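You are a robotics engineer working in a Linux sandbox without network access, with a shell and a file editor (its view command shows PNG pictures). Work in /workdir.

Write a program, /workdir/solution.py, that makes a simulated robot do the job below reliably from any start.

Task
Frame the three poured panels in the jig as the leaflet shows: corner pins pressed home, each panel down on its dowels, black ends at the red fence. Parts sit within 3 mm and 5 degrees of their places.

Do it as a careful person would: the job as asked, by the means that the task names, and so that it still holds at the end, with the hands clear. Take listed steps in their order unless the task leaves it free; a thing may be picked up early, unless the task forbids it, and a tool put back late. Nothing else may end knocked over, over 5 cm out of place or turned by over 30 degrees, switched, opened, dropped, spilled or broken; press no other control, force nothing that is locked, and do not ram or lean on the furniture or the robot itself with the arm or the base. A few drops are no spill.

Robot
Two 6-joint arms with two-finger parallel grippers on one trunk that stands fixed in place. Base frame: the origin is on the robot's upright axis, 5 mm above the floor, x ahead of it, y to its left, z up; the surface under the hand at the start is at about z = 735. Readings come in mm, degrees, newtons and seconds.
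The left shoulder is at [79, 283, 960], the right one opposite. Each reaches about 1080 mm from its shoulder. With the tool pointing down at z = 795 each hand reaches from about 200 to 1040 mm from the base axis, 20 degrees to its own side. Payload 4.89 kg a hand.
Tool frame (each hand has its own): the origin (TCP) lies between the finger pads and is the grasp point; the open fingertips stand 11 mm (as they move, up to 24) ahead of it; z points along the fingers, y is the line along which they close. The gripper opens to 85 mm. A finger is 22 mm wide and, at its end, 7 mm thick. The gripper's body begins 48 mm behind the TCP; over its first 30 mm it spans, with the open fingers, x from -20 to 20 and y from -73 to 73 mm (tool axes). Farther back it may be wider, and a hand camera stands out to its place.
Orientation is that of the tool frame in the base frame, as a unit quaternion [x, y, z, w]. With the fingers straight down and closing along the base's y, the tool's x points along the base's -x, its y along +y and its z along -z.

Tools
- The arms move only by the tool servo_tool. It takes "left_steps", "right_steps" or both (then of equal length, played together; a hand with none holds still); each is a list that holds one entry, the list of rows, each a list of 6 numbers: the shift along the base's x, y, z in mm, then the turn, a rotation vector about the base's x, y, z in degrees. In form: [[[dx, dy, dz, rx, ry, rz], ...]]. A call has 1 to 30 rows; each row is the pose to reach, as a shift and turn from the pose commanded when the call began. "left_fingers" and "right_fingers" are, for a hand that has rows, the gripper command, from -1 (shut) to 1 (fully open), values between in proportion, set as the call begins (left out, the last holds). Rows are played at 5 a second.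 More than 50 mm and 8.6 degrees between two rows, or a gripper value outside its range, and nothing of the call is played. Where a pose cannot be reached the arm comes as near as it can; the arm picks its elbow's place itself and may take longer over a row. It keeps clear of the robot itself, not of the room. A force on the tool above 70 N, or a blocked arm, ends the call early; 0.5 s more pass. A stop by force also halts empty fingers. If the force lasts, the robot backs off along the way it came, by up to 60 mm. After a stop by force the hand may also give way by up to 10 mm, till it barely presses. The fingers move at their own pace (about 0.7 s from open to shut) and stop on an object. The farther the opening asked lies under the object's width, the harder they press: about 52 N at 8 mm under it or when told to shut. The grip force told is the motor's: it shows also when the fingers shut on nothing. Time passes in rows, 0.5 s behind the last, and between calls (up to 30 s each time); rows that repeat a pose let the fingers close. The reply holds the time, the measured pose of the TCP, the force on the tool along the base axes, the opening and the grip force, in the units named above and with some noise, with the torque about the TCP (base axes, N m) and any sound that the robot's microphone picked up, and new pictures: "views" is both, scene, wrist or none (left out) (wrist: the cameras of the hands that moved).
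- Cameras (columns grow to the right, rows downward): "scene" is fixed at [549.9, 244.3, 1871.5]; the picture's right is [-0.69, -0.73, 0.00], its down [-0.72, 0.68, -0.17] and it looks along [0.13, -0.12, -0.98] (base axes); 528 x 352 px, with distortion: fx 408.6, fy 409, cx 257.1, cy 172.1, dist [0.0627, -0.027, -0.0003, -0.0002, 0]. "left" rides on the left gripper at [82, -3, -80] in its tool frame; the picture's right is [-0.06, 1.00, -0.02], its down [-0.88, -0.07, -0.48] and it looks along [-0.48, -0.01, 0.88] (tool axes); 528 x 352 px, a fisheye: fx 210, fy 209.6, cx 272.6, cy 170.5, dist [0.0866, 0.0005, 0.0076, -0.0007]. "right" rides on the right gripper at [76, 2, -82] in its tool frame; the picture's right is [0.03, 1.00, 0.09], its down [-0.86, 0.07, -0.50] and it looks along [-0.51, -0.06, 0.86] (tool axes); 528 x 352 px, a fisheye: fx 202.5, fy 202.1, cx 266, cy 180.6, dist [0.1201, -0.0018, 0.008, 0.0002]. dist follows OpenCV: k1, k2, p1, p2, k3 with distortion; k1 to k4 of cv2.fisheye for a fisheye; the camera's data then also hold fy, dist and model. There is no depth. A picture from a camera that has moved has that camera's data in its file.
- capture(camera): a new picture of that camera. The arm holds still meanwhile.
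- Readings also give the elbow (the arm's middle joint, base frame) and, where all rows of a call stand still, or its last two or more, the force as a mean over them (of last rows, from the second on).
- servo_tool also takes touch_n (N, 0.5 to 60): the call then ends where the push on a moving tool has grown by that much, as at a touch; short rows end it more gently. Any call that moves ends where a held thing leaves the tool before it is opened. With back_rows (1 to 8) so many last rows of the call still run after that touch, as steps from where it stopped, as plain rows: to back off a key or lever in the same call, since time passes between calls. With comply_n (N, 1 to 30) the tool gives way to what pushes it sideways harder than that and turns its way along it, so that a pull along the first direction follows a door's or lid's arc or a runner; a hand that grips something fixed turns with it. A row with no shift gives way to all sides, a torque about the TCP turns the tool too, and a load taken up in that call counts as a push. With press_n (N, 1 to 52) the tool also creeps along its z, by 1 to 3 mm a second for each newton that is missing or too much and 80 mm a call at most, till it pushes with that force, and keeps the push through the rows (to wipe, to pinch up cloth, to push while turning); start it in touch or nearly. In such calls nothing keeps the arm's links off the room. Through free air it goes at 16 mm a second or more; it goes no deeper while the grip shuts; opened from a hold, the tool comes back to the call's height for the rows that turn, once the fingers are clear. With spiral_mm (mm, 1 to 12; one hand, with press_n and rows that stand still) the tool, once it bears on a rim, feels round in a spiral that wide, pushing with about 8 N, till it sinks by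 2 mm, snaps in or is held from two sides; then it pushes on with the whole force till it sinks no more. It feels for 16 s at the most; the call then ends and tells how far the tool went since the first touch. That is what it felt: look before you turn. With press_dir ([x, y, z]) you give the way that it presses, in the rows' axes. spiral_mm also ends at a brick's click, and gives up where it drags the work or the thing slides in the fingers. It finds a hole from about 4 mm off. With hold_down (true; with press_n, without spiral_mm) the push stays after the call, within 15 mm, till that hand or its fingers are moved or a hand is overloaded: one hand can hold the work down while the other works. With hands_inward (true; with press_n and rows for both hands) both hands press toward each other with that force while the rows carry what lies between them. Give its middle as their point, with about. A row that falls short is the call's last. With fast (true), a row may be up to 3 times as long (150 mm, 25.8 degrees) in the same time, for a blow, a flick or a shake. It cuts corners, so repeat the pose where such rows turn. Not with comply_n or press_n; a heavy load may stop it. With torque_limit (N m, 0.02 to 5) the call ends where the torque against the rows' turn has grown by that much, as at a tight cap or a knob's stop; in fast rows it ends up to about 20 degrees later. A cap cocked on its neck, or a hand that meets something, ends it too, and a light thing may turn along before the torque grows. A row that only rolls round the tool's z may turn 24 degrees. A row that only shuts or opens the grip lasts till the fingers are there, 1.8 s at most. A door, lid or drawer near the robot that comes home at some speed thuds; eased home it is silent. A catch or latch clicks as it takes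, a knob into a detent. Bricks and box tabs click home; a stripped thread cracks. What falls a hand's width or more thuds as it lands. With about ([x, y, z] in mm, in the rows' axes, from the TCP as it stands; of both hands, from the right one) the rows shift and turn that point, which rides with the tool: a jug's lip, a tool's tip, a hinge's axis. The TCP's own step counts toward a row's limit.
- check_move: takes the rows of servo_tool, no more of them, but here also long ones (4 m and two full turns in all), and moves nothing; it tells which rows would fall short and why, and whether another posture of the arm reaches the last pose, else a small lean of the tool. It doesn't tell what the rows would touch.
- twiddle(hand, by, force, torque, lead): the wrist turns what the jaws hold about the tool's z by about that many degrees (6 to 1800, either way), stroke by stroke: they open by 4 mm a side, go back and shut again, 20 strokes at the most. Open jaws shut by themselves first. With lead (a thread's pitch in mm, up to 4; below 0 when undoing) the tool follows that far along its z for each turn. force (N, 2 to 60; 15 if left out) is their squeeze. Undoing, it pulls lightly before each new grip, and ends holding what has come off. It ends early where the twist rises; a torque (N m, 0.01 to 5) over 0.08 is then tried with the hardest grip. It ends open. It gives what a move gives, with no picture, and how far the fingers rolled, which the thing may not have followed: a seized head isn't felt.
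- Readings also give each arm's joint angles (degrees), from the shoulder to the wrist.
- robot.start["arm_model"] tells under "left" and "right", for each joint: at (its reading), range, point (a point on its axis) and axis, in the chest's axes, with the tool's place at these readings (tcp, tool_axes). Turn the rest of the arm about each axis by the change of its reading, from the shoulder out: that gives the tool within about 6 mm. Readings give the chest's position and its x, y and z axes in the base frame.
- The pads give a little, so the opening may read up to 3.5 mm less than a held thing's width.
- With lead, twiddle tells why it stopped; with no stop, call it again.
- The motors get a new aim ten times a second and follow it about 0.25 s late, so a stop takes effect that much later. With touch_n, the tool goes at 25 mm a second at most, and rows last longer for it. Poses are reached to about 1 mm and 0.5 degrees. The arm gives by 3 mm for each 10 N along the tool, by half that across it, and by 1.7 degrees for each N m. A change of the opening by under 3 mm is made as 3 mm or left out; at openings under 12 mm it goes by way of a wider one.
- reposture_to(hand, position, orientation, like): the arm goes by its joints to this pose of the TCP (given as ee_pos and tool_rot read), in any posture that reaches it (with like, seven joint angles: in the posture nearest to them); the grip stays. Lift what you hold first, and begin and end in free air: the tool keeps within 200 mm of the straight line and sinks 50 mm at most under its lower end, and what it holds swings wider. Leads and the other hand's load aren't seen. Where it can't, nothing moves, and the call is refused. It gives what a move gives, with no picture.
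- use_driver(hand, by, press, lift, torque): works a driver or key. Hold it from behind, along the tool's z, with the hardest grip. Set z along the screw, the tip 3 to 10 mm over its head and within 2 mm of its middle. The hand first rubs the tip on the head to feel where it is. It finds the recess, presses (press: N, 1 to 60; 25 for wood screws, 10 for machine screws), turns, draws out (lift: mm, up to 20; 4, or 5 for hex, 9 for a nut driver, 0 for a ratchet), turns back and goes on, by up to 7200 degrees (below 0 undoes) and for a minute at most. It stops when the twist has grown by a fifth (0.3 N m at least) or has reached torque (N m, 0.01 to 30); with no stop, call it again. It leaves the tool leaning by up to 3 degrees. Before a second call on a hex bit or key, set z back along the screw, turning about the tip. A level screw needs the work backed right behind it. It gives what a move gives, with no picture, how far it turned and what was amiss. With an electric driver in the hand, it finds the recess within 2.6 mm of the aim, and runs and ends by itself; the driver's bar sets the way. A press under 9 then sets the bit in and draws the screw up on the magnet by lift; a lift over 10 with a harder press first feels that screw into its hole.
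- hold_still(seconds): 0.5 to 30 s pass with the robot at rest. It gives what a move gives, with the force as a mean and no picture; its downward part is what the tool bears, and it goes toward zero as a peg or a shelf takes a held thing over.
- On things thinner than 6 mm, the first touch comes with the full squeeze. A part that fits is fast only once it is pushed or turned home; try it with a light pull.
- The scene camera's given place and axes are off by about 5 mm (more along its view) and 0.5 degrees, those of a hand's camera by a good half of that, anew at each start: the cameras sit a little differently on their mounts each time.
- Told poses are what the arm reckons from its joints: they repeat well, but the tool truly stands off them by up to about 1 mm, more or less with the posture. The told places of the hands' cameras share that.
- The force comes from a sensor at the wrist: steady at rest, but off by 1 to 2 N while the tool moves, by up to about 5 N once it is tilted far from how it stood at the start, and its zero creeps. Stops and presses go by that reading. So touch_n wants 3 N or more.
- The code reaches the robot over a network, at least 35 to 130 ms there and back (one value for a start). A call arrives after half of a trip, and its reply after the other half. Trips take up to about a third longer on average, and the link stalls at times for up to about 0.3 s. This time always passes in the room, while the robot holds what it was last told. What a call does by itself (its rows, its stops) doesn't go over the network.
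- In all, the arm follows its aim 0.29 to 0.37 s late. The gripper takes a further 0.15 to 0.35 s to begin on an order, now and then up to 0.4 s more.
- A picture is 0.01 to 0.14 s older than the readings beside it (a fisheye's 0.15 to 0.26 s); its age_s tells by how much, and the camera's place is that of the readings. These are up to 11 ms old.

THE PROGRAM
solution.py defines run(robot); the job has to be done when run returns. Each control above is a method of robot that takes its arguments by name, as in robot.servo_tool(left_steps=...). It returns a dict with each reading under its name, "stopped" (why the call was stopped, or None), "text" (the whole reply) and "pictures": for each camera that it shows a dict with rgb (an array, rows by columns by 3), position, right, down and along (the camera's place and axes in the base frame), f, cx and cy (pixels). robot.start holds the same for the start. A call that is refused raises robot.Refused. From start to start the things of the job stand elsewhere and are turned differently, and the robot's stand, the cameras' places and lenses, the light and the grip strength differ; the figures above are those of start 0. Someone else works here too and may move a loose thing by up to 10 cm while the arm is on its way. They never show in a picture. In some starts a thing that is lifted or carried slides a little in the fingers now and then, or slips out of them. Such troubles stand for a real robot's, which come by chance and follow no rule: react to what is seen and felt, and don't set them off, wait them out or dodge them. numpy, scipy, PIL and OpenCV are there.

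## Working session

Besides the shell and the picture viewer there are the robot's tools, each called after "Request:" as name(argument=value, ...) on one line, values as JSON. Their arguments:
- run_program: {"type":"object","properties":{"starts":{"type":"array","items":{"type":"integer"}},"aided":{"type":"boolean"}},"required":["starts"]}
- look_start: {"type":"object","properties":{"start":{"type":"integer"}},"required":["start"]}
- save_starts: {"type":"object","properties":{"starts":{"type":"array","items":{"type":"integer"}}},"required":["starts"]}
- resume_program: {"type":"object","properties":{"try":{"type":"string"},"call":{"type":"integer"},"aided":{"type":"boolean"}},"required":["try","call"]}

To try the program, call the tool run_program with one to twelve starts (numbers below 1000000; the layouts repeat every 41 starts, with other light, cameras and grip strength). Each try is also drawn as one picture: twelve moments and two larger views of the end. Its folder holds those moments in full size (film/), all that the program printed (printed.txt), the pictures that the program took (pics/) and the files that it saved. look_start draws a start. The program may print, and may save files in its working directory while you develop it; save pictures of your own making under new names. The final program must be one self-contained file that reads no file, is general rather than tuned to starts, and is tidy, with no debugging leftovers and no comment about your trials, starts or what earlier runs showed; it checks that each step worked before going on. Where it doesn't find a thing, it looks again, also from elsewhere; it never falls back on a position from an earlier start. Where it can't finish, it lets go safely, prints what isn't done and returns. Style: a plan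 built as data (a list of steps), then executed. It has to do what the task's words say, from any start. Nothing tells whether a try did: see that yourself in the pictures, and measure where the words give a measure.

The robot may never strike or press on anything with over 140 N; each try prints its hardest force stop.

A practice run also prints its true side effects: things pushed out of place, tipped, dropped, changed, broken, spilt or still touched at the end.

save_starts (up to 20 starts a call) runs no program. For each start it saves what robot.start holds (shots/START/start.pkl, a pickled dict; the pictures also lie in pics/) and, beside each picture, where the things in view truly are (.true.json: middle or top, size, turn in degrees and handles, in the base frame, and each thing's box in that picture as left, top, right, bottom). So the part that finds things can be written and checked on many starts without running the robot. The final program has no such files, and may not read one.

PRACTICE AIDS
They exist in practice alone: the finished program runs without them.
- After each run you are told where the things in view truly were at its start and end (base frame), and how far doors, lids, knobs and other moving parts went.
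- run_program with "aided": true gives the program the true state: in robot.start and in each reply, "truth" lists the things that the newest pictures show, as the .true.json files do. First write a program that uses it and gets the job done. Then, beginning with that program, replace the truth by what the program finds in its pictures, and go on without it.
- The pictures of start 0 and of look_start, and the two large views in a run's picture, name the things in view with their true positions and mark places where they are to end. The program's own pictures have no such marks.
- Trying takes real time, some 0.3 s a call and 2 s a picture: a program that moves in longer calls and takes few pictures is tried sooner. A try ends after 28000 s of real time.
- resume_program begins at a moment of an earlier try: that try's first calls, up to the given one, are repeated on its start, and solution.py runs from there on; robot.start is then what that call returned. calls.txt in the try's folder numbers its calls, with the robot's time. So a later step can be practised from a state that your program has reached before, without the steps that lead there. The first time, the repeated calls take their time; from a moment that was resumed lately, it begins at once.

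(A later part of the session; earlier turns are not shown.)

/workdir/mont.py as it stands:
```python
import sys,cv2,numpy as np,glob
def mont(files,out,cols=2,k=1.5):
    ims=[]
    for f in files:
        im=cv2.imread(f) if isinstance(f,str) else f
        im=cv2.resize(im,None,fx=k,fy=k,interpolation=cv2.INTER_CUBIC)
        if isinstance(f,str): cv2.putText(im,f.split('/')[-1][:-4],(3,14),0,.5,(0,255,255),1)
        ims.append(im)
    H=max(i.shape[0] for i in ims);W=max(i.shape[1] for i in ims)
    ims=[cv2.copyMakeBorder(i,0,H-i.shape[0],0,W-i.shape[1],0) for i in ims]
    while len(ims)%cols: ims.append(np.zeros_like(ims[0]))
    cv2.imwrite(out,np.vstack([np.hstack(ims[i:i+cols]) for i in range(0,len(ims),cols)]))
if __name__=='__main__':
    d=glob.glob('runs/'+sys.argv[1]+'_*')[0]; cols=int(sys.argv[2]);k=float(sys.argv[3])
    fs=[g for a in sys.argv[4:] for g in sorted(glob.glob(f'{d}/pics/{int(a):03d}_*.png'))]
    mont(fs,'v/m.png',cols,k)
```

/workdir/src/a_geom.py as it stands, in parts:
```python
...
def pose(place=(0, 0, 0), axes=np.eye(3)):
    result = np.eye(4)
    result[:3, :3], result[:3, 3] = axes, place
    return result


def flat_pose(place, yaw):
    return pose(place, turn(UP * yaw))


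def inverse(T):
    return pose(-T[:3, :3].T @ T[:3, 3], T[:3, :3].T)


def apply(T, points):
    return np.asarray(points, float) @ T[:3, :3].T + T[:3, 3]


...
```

```bash
cd /workdir; cut -c1-150 runs/006_start0/printed.txt; ls runs/006_start0/pics/*.png | xargs -n1 basename | tr '\n' ' '; python3 -c "
from mont import *
import pickle
R=pickle.load(open('runs/006_start0/right.pkl','rb'));L=pickle.load(open('runs/006_start0/left.pkl','rb'))
mont([r['pic']['rgb'][:,:,::-1] for r in R],'v/m.png',2,1.5)
mont([r['pic']['rgb'][:,:,::-1] for r in L[8:16]],'v/m1.png',2,1.5)
"
```

```text
[ -8.01022907  15.26422608  88.00984436 103.27407044  90.
  -7.89563755] [-8.0, 15.3, 0.0, 88.0, 103.3, 90.0, -7.9] [ 11.68439034   2.89503082  98.66543796 101.56046878  90.
  11.68439034] [11.6, 3.0, 0.0, 98.6, 101.5, 90.0, 11.6]
go [ 567.3 -109.5  790. ] [ 18.  31. 107. 138.  90.  48.] -> [ 566.7 -109.9  789.6] F [0.4, 0.6, 0.2] w 85.0 None 2.4 
[18.4, 30.9, 0.0, 107.5, 138.5, 89.9, 48.4]
go [508.3  -8.5 790. ] [ 30.  32. 105. 137.  90.  60.] -> [509.2  -8.  790. ] F [0.2, -0.1, 0.2] w 85.0 None 4.1 
[29.8, 32.3, 0.0, 104.8, 137.2, 90.0, 59.8]
go [ 461.3 -217.5  790. ] [  9.  17. 132. 149.  90.  39.] -> [ 461.4 -217.6  790.2] F [-0.6, 0.3, 0.1] w 85.0 None 6.2 
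[9.4, 17.0, 0.0, 131.4, 148.2, 90.0, 39.3]
go [485.3  11.7 801.5] [ 36.  33. 123. 184.  98.  14.] -> [484.8  11.8 801.8] F [0.7, 0.0, 0.5] w 85.0 None 9.5 
[35.9, 32.5, 0.0, 122.6, 184.2, 98.0, 14.1]
go [ 639.  -192.5  825. ] [  9.  30. 101. 132.  90.  39.] -> [ 639.4 -192.5  825. ] F [0.3, 0.9, -0.1] w 85.0 None 12.6 
[8.9, 30.3, 0.0, 101.3, 131.5, 89.7, 38.7]
go [ 559.  -222.5  905. ] [  7.  14. 112. 125.  90.  37.] -> [ 559.2 -222.5  904.8] F [0.5, -0.5, -0.4] w 85.0 None 14.3 
[7.2, 13.6, 0.0, 111.7, 125.3, 90.2, 37.4]
go [ 380. -420. 1100.] [-55. -63. 140. 103.  58. -47.] -> [ 397.3 -401.1 1081.2] F [0.0, 0.3, -0.9] w 85.0 None 17.0 
go [ 380. -420. 1100.] [  3. -30. 130. 114. 128.  68.] -> [ 380.  -419.8 1100. ] F [-1.3, 1.5, -2.2] w 85.0 None 20.7 
go [ 380. -420. 1100.] [-25. -28. 117.  89.  90. -25.] -> [ 380.5 -419.7 1100. ] F [-0.8, -0.6, -0.5] w 85.0 None 24.4 
go [751.1  74.3 875. ] [ 17.  44.  68. 112.  90. -11.] -> [750.5  73.6 875.1] F [-0.3, 0.0, 0.2] w 85.0 None 27.0 
[16.6, 44.3, 0.0, 67.7, 112.2, 89.9, -11.4]
go [717.3  63.9 875. ] [  18.   41.   74.  115.   90. -100.] -> [718.1  64.6 874.9] F [0.6, 0.0, 0.0] w 85.0 None 30.6 
[18.1, 41.0, 0.0, 73.7, 115.0, 90.1, -99.8]
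go [704.  86. 875.] [  17.   38.   79.  117.   90. -163.] -> [703.4  86.4 875.2] F [0.2, -0.7, 0.1] w 85.0 None 33.3 
[16.7, 38.2, 0.0, 78.7, 116.8, 90.0, -163.4]
go [699.6 101.7 852.8] [ 13.  34. 106. 169.  83. -13.] -> [699.8 101.3 852.6] F [-0.2, -1.1, 0.7] w 85.0 None 39.0 
[13.1, 34.0, 0.0, 105.7, 168.7, 82.4, -13.2]
go [740.7 108.1 875. ] [ 14.  41.  73. 115.  90.  76.] -> [740.7 108.1 875.4] F [-0.7, 0.3, -0.5] w 85.0 None 43.3 
[14.3, 41.2, 0.0, 73.1, 114.3, 89.9, 76.4]
go [712.9 105.2 875. ] [ 15.  38.  79. 117.  90. 145.] -> [712.9 105.5 874.4] F [0.4, 0.0, 0.2] w 85.0 None 46.2 
[15.1, 38.3, 0.0, 78.6, 116.6, 90.0, 145.0]
go [682.9 140.9 819.1] [  5.  34. 110. 167.  69. 140.] -> [683.2 140.8 819.5] F [0.1, -0.8, 0.2] w 85.0 None 48.2 
[5.4, 34.5, 0.0, 110.1, 167.1, 69.3, 139.5]
go [762.6 149.3 819.1] [  2.  49.  69. 104.  63.  61.] -> [762.2 149.3 819.2] F [-0.8, -0.6, 0.3] w 85.0 None 51.9 
[2.3, 49.1, 0.0, 69.1, 104.4, 63.4, 61.3]
go [695.4  22.7 819.1] [ 31.  49.  72. 120. 120. -87.] -> [696.   22.7 819.2] F [0.4, 0.6, -0.2] w 85.0 None 59.8 
[31.1, 49.3, 0.0, 72.4, 120.1, 120.2, -86.5]
go [844.  -37.7 980.2] [ 18.  45.  71. 160.  77. -14.] -> [843.5 -38.3 979.7] F [-0.4, -0.6, -0.1] w 85.0 None 64.5 
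[18.3, 45.5, 0.0, 71.2, 160.0, 76.7, -13.4]
go [ 819.2 -131.7  873.6] [ 26.  57.  66. 168.  82.  -8.] -> [ 818.7 -131.6  873.9] F [0.2, -0.5, 0.3] w 85.0 None 66.4 
[25.8, 57.0, 0.0, 66.3, 167.7, 82.2, -8.3]
go [751.1  74.3 875. ] [ 17.  44.  68. 112.  90. -11.] -> [751.9  74.4 875.1] F [-0.1, -0.6, 0.1] w 85.0 None 69.0 
[16.5, 44.4, 0.0, 67.7, 112.3, 89.8, -11.6]
go [745.6 213.1 795. ] [  6.  43.  84. 127.  90. -22.] -> [745.3 213.6 794.1] F [-0.1, -0.3, 0.3] w 85.0 None 70.8 
[6.0, 43.0, 0.0, 83.7, 126.4, 90.1, -21.6]
go [632.9   1.2 795. ] [ 25.  42.  85. 127.  90.  -3.] -> [632.8   1.  795.7] F [0.0, 0.0, 0.1] w 85.0 None 73.3 
[25.3, 42.1, 0.0, 85.4, 127.6, 90.1, -2.6]
go [680.4 111.8 795. ] [ 15.  40.  89. 129.  90. -13.] -> [680.5 112.3 794.7] F [0.2, -0.3, 0.2] w 85.0 None 75.0 
[15.2, 40.3, 0.0, 88.9, 129.4, 90.0, -12.7]
go [774.2 -73.9 795. ] [ 26.  64.  42. 106.  90.  -2.] -> [774.  -74.3 795.3] F [-0.3, 0.4, 0.1] w 85.0 None 77.1 
[25.9, 64.2, 0.0, 41.7, 105.6, 90.3, -2.5]
go [693.9 240.6 790.5] [ -2.  38. 118. 187.  73. -26.] -> [694.  240.8 790.5] F [-0.4, -0.6, 0.0] w 85.0 None 80.0 
[-2.4, 38.0, 0.0, 118.0, 187.1, 72.6, -25.7]
go [729.  86. 780.] [ 16.  48.  77. 125.  90. -12.] -> [729.4  85.6 779.6] F [-0.2, 0.6, 0.0] w 85.0 None 82.5 
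rel [  0   0 -30] {'touch_n': 3} -> [729.5  86.  756.7] F [-0.5, 0.1, 0.9] w 85.0 stopped in row 26 (left hand): the force on the tool changed by as m
rel [0 0 0] {} -> [729.5  85.9 756.8] F [-0.4, -0.1, 0.3] w 85.0 None 89.7 
rel [ 0  0 10] {} -> [729.3  85.7 766.5] F [0.0, -0.2, -0.3] w 85.0 None 91.2 
go [729.  86. 780.] [ 16.  48.  77. 125.  90. -12.] -> [728.8  86.4 779.7] F [-0.3, -0.4, -0.3] w 60.5 None 92.8 
rel [  0   0 -30] {'touch_n': 3} -> [728.9  86.2 764.6] F [0.5, -0.2, 1.1] w 60.5 stopped in row 18 (left hand): the force on the tool changed by as m
rel [0 0 0] {} -> [728.9  86.2 764.6] F [0.2, -0.1, 0.5] w 60.5 None 98.5 
rel [ 0  0 10] {} -> [729.   86.2 774.8] F [-0.1, -0.4, -0.5] w 60.5 None 100.0 
go [729.  86. 780.] [ 16.  48.  77. 125.  90. -12.] -> [728.9  86.3 779.4] F [-0.1, -0.1, -0.5] w 40.6 None 101.6 
rel [  0   0 -30] {'touch_n': 3} -> [728.8  86.1 768.3] F [0.1, 0.1, 1.0] w 40.6 stopped in row 14 (left hand): the force on the tool changed by as mu
rel [0 0 0] {} -> [728.8  86.1 768.3] F [0.1, 0.1, 0.6] w 40.6 None 106.5 
rel [ 0  0 10] {} -> [728.8  86.3 778.4] F [-0.3, -0.1, -0.4] w 40.6 None 108.0 
go [729.  86. 780.] [ 16.  48.  77. 125.  90. -12.] -> [729.3  85.9 779.7] F [-0.3, -0.1, -0.3] w 20.3 None 109.7 
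rel [  0   0 -30] {'touch_n': 3} -> [729.3  85.9 770. ] F [0.1, -0.3, 1.3] w 20.3 stopped in row 13 (left hand): the force on the tool changed by as m
rel [0 0 0] {} -> [729.3  85.9 770. ] F [-0.2, -0.2, 0.6] w 20.3 None 114.3 
rel [ 0  0 10] {} -> [729.4  85.9 779.5] F [0.0, 0.2, -0.2] w 20.3 None 115.8 
go [729.  86. 780.] [ 16.  48.  77. 125.  90. -12.] -> [728.8  85.1 780.2] F [-0.4, -0.1, 0.0] w 12.5 None 117.4 
rel [  0   0 -30] {'touch_n': 3} -> [728.4  85.4 770.2] F [0.0, -0.2, 1.1] w 12.5 stopped in row 13 (left hand): the force on the tool changed by as m
rel [0 0 0] {} -> [728.4  85.4 770.3] F [-0.2, -0.2, 0.3] w 12.5 None 121.9 
rel [ 0  0 10] {} -> [728.4  85.6 780.2] F [-0.1, 0.0, -0.6] w 12.5 None 123.5 
go [729.  86. 780.] [ 16.  48.  77. 125.  90. -12.] -> [728.9  86.2 780.1] F [-0.3, -0.2, -0.1] w 0.0 None 125.0 
rel [  0   0 -30] {'touch_n': 3} -> [729.1  86.3 769.5] F [0.2, -0.2, 1.1] w 0.0 stopped in row 14 (left hand): the force on the tool changed by as mu
rel [0 0 0] {} -> [729.1  86.3 769.6] F [0.0, -0.3, 0.4] w 0.0 None 129.7 
rel [ 0  0 10] {} -> [729.1  86.1 779.7] F [-0.2, -0.1, -0.4] w 0.0 None 131.3 
go [729.  86. 785.] [ 23.  49.  77. 128. 110. -96.] -> [729.5  86.  785.2] F [-0.2, 0.2, -0.4] w 12.1 None 135.5 
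rel [  0   0 -30] {'touch_n': 3} -> [729.5  85.9 772.3] F [0.1, 0.3, 0.8] w 12.1 stopped in row 15 (left hand): the force on the tool changed by as mu
rel [0 0 0] {} -> [729.5  85.8 772.3] F [0.1, -0.1, 0.5] w 12.1 None 140.4 
rel [ 0  0 10] {} -> [729.4  86.  782.2] F [-0.1, -0.1, -0.8] w 12.1 None 141.9 
go [729.  86. 785.] [  10.   48.   76.  117.   71. -109.] -> [729.2  86.3 784.6] F [-0.2, -0.4, 0.1] w 12.1 None 144.3 
rel [  0   0 -30] {'touch_n': 3} -> [728.6  85.8 772.1] F [-0.1, -0.3, 1.2] w 12.1 stopped in row 16 (left hand): the force on the tool changed by as 
rel [0 0 0] {} -> [728.7  85.8 772.2] F [-0.6, 0.3, 2.3] w 12.1 None 149.5 
rel [ 0  0 10] {} -> [728.7  86.1 782.4] F [-0.1, -0.1, 0.1] w 12.1 None 151.0 
go [729.  86. 785.] [   4.   53.   70.  102.   50. -123.] -> [729.4  85.8 785.1] F [0.0, -0.4, 0.4] w 12.1 None 153.2 
rel [  0   0 -30] {'touch_n': 3} -> [729.9  85.7 770.6] F [0.3, -0.8, 1.6] w 12.1 stopped in row 18 (left hand): the force on the tool changed by as m
rel [0 0 0] {} -> [729.9  85.7 770.7] F [0.2, -0.5, 1.0] w 12.1 None 158.7 
rel [ 0  0 10] {} -> [729.3  86.2 780.6] F [-0.1, -0.6, 0.1] w 12.1 None 160.2 
go [729.  86. 785.] [ 29.  55.  74. 128. 135. -88.] -> [729.   85.8 785.1] F [-0.2, 0.6, -1.0] w 12.1 None 164.0 
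rel [  0   0 -30] {'touch_n': 3} -> [729.2  85.6 770.8] F [0.3, 0.4, 0.4] w 12.1 stopped in row 17 (left hand): the force on the tool changed by as mu
rel [0 0 0] {} -> [729.2  85.6 770.9] F [0.2, 0.3, -0.1] w 12.1 None 169.5 
rel [ 0  0 10] {} -> [729.3  85.8 780.6] F [0.2, 0.3, -0.9] w 12.1 None 171.0 
go [729.  86. 900.] [ 16.  40.  72. 112.  90. -12.] -> [728.4  86.3 900.3] F [0.2, -0.1, -0.2] w 12.1 None 175.2 
000_left.png 000_right.png 000_scene.png 002_right.png 004_right.png 007_right.png 009_right.png 012_right.png 014_right.png 016_right.png 019_right.png 023_left.png 025_left.png 028_left.png 031_left.png 033_left.png 036_left.png 038_left.png 041_left.png 045_left.png 048_left.png 050_left.png 052_left.png 055_left.png 057_left.png 059_left.png 062_left.png 064_left.png 070_left.png 076_left.png 082_left.png 088_left.png 094_left.png 100_left.png 106_left.png 112_left.png 118_left.png 124_left.png 
```

View /workdir/v/m.png

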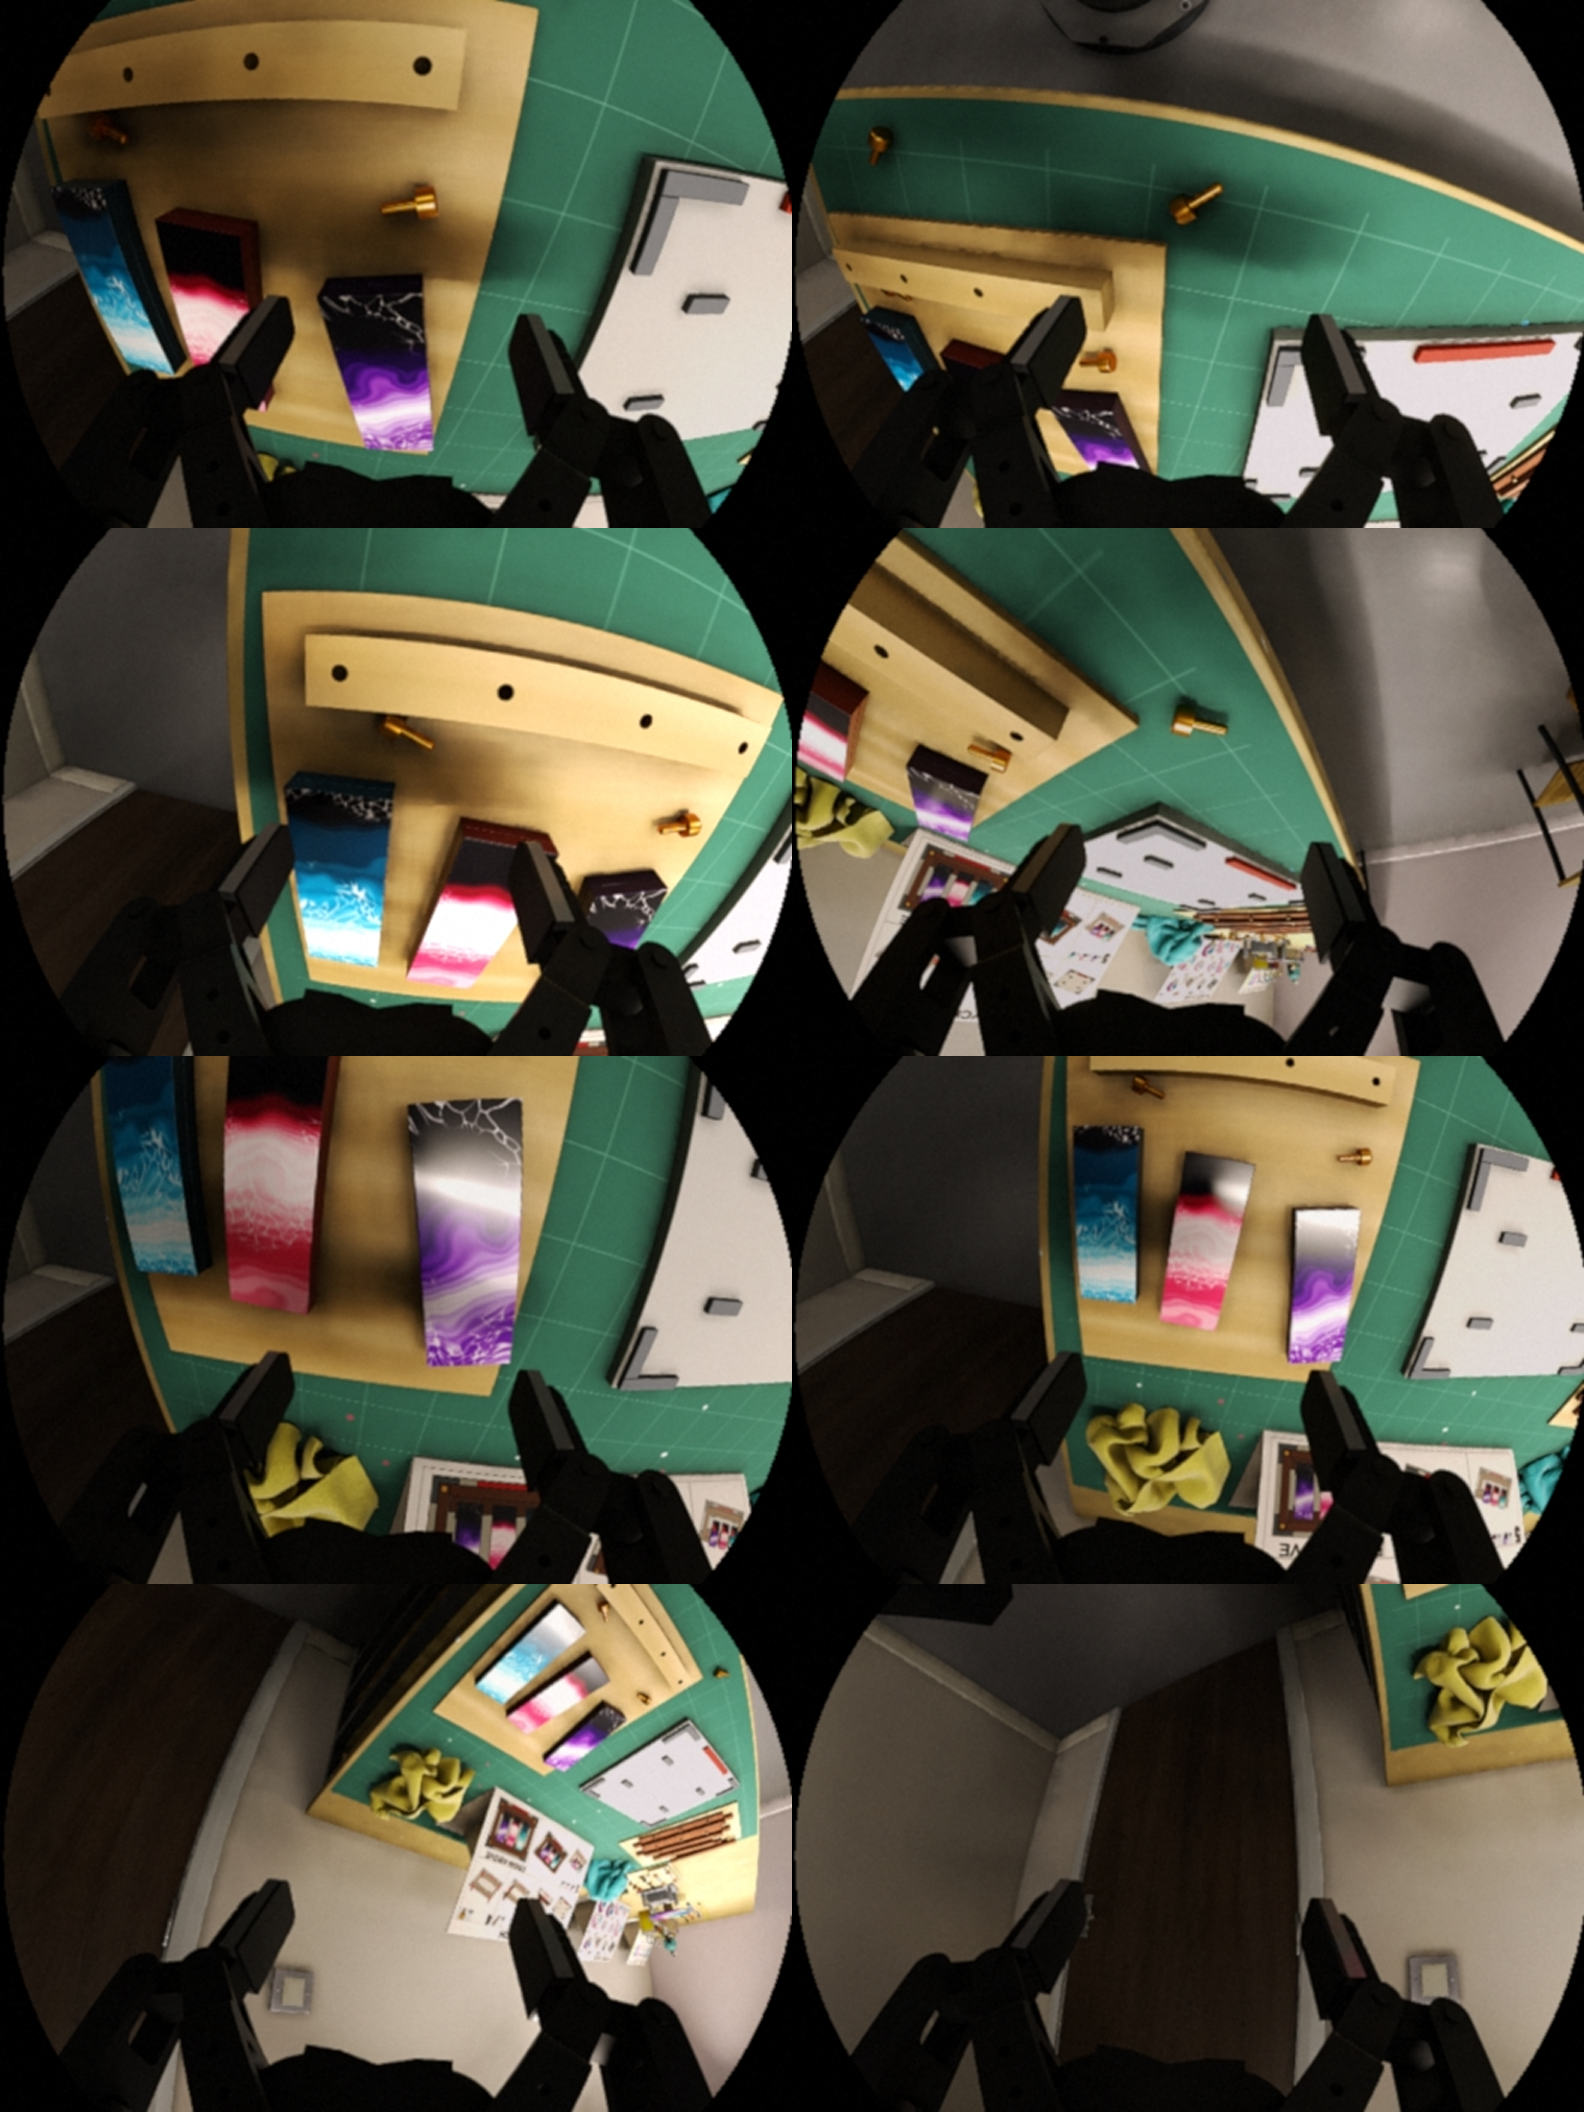

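View /workdir/v/m1.png

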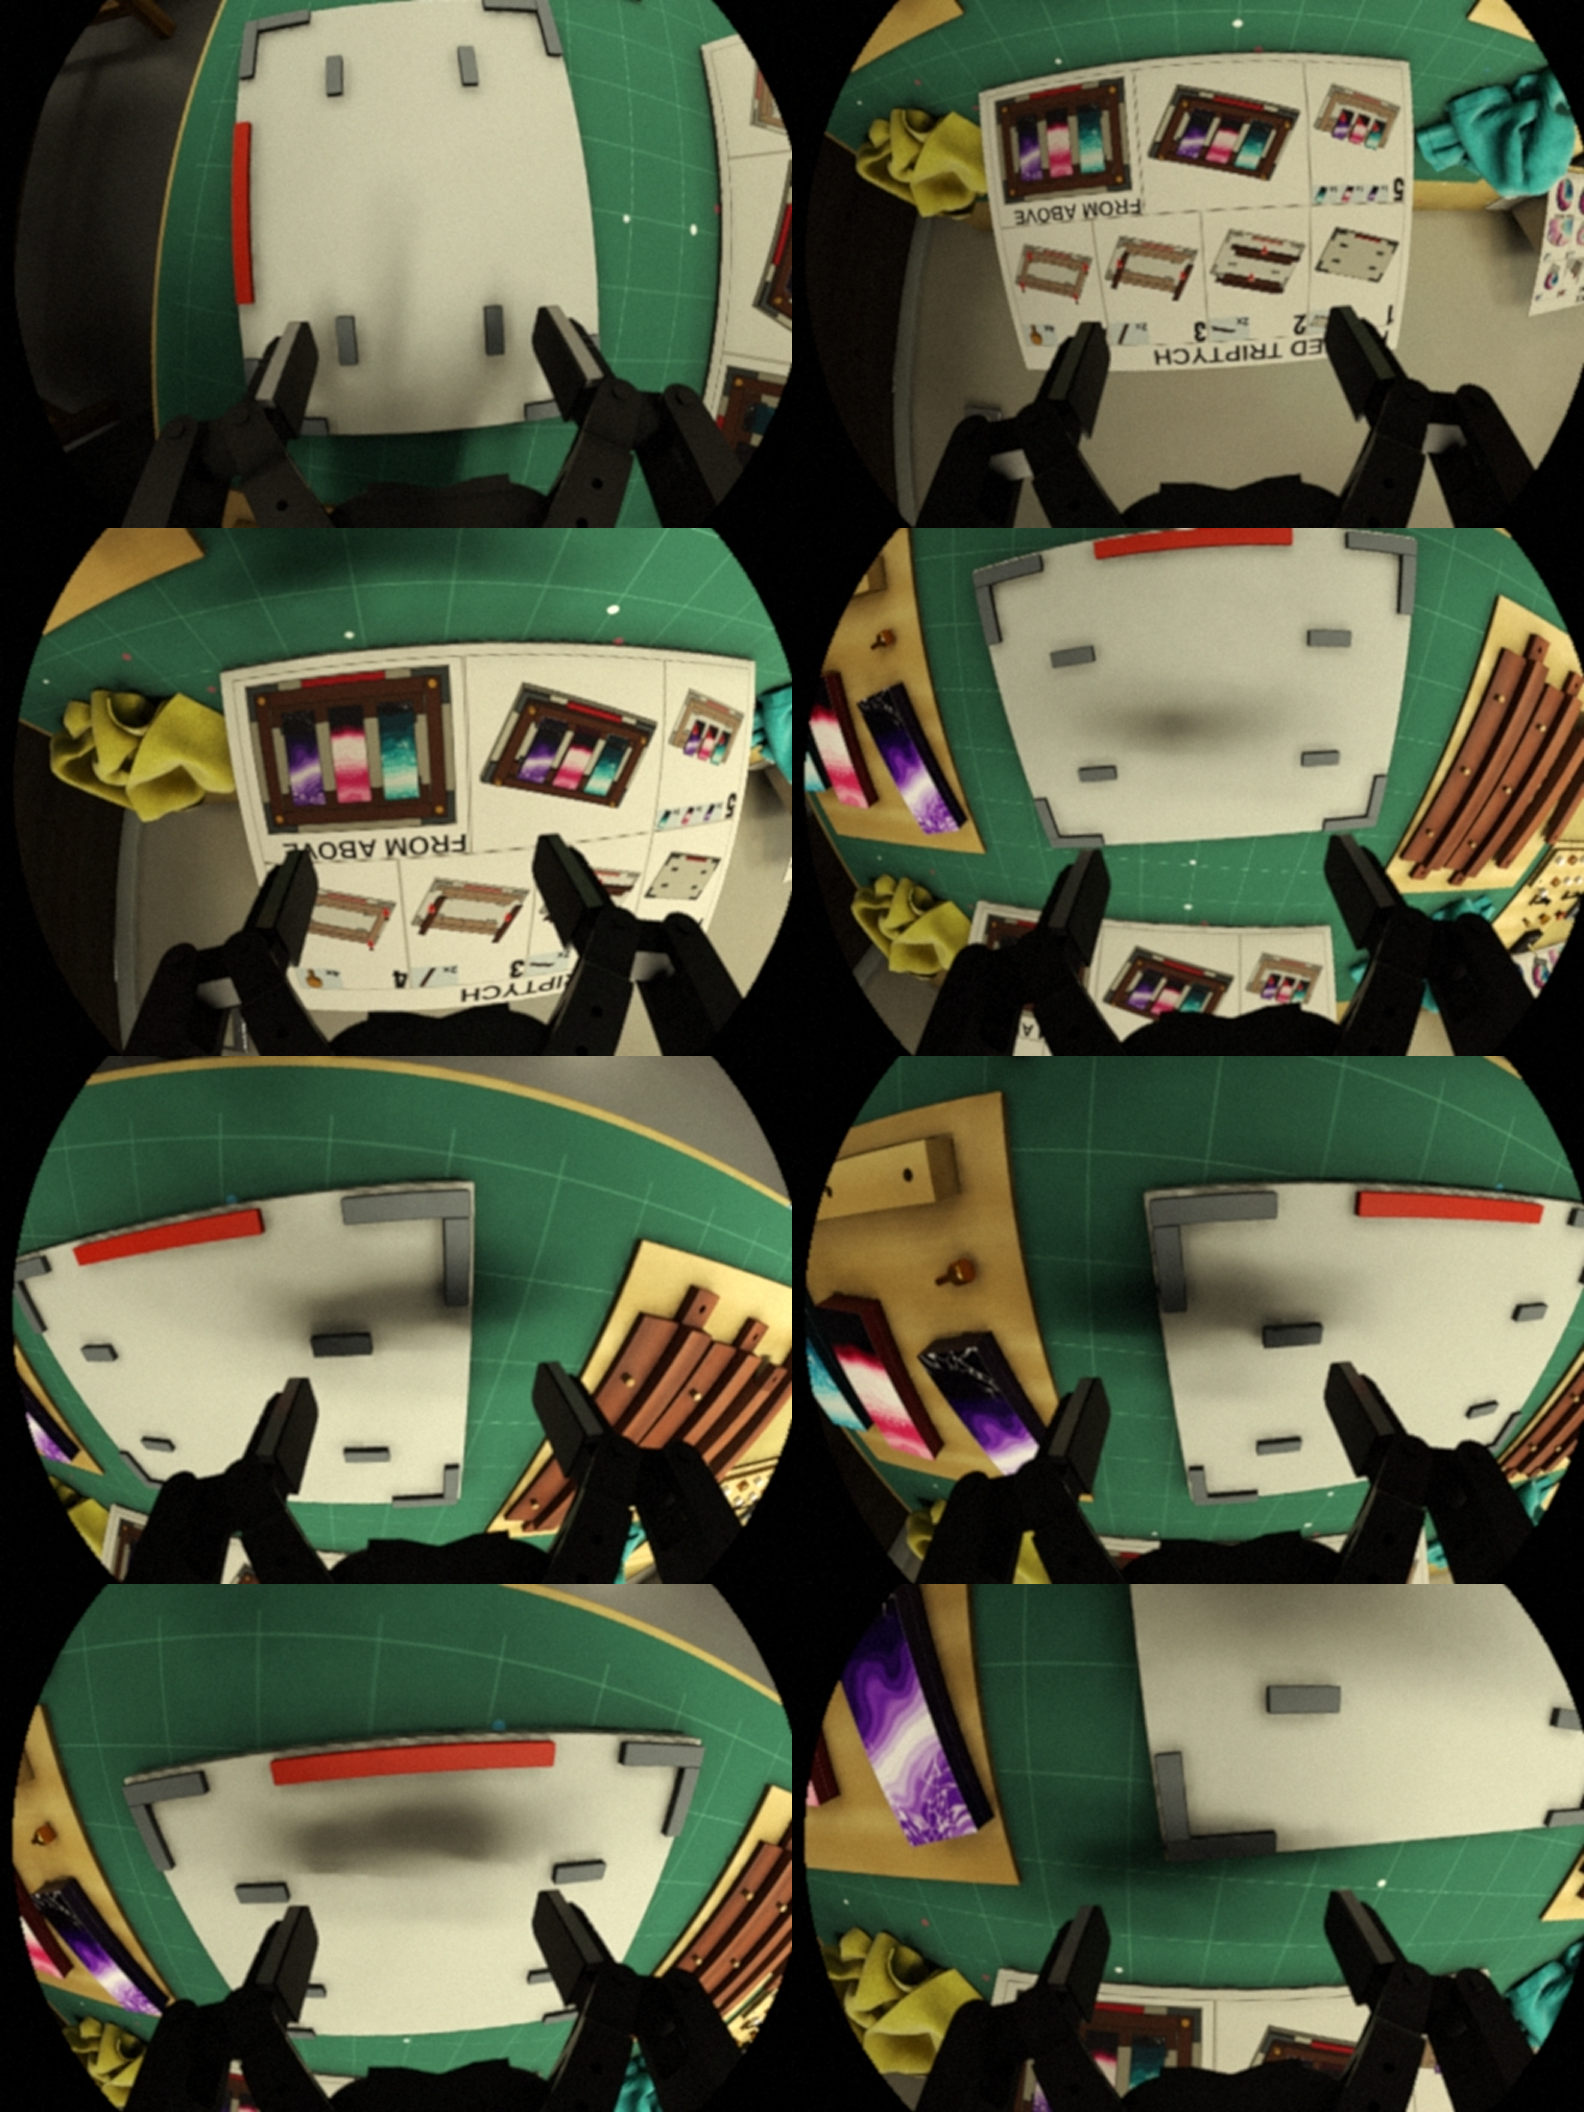

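```bash
cd /workdir; ls . src; cat > src/b_view.py <<'E'


# ---------------------------------------------------------------- pictures

class View:
    """One picture, with its lens and the camera's pose."""

    def __init__(self, picture):
        self.rgb = np.asarray(picture["rgb"], np.float32)
        self.focal = np.array([picture["f"], picture.get("fy", picture["f"])])
        self.centre = np.array([picture["cx"], picture["cy"]])
        self.dist = np.asarray(picture.get("dist", np.zeros(5)), float)
        self.fisheye = picture.get("model") == "fisheye"
        axes = np.column_stack([picture["right"], picture["down"], picture["along"]])
        self.told = pose(picture["position"], Rotation.from_matrix(axes).as_matrix())
        self.pose = self.told

    def project(self, points, camera=None):
        """Columns and rows of points of the room."""
        p = apply(inverse(self.pose if camera is None else camera), points)
        k = self.dist
        if self.fisheye:
            r = np.maximum(np.hypot(p[..., 0], p[..., 1]), 1e-9)
            t = np.minimum(np.arctan2(r, p[..., 2]), 1.7)
            gain = t * np.polyval([k[3], k[2], k[1], k[0], 1], t * t) / r
            return p[..., :2] * gain[..., None] * self.focal + self.centre
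        xy = p[..., :2] / np.maximum(p[..., 2:], 1.0)
        r2 = np.minimum((xy ** 2).sum(-1, keepdims=True), 1.5)
        return xy * np.polyval([k[4], k[1], k[0], 1], r2) * self.focal + self.centre


def sample(image, pixels):
    """Interpolated values at an array of (column, row)."""
    pixels = np.asarray(pixels, np.float32)
    grid = pixels.reshape(pixels.shape[0], -1, 2)
    values = cv2.remap(image, grid, None, cv2.INTER_LINEAR)
    return values.reshape(pixels.shape[:-1] + image.shape[2:])
E
cat > t1.py <<'E'
exec(open('src/a_geom.py').read()+open('src/b_view.py').read())
import pickle
from mont import mont
L=pickle.load(open('runs/006_start0/left.pkl','rb'));R=pickle.load(open('runs/006_start0/right.pkl','rb'))
O=[dict(pic=o['pictures']['left']) for o in pickle.load(open('runs/005_start0/out.pkl','rb'))]
def ortho(v,T,xr,yr,z,k=4):
    xs=np.arange(xr[0],xr[1],1/k);ys=np.arange(yr[1],yr[0],-1/k)
    P=np.stack([*np.meshgrid(xs,ys),np.full((len(ys),len(xs)),z)],-1)
    im=sample(v.rgb,v.project(apply(T,P)))[:,:,::-1].clip(0,255).astype(np.uint8).copy()
    for x in range(xr[0],xr[1],10):
        for y in range(yr[0],yr[1],10): cv2.circle(im,(int((x-xr[0])*k),int((yr[1]-y)*k)),2 if x%50==0 or y%50==0 else 1,(255,0,0),-1)
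    return im
J=flat_pose([729,86,735],-118)
a=[ortho(View(L[0]['pic']),J,(-160,160),(-120,120),17,3),ortho(View(L[13]['pic']),J,(0,160),(-120,0),17,6)]
B=flat_pose([896,268,741],138)
a+=[ortho(View(O[9]['pic']),B,(-10,150),(-40,40),z,6) for z in (6,17)]
mont(a,'v/m.png',2,1)
E
python3 t1.py
```

```text
.:
ex1.py
ex2.py
lib0.py
lib1.py
mont.py
pics
runs
shots
solution.py
src
start0
tr.py
v

src:
a_geom.py
```

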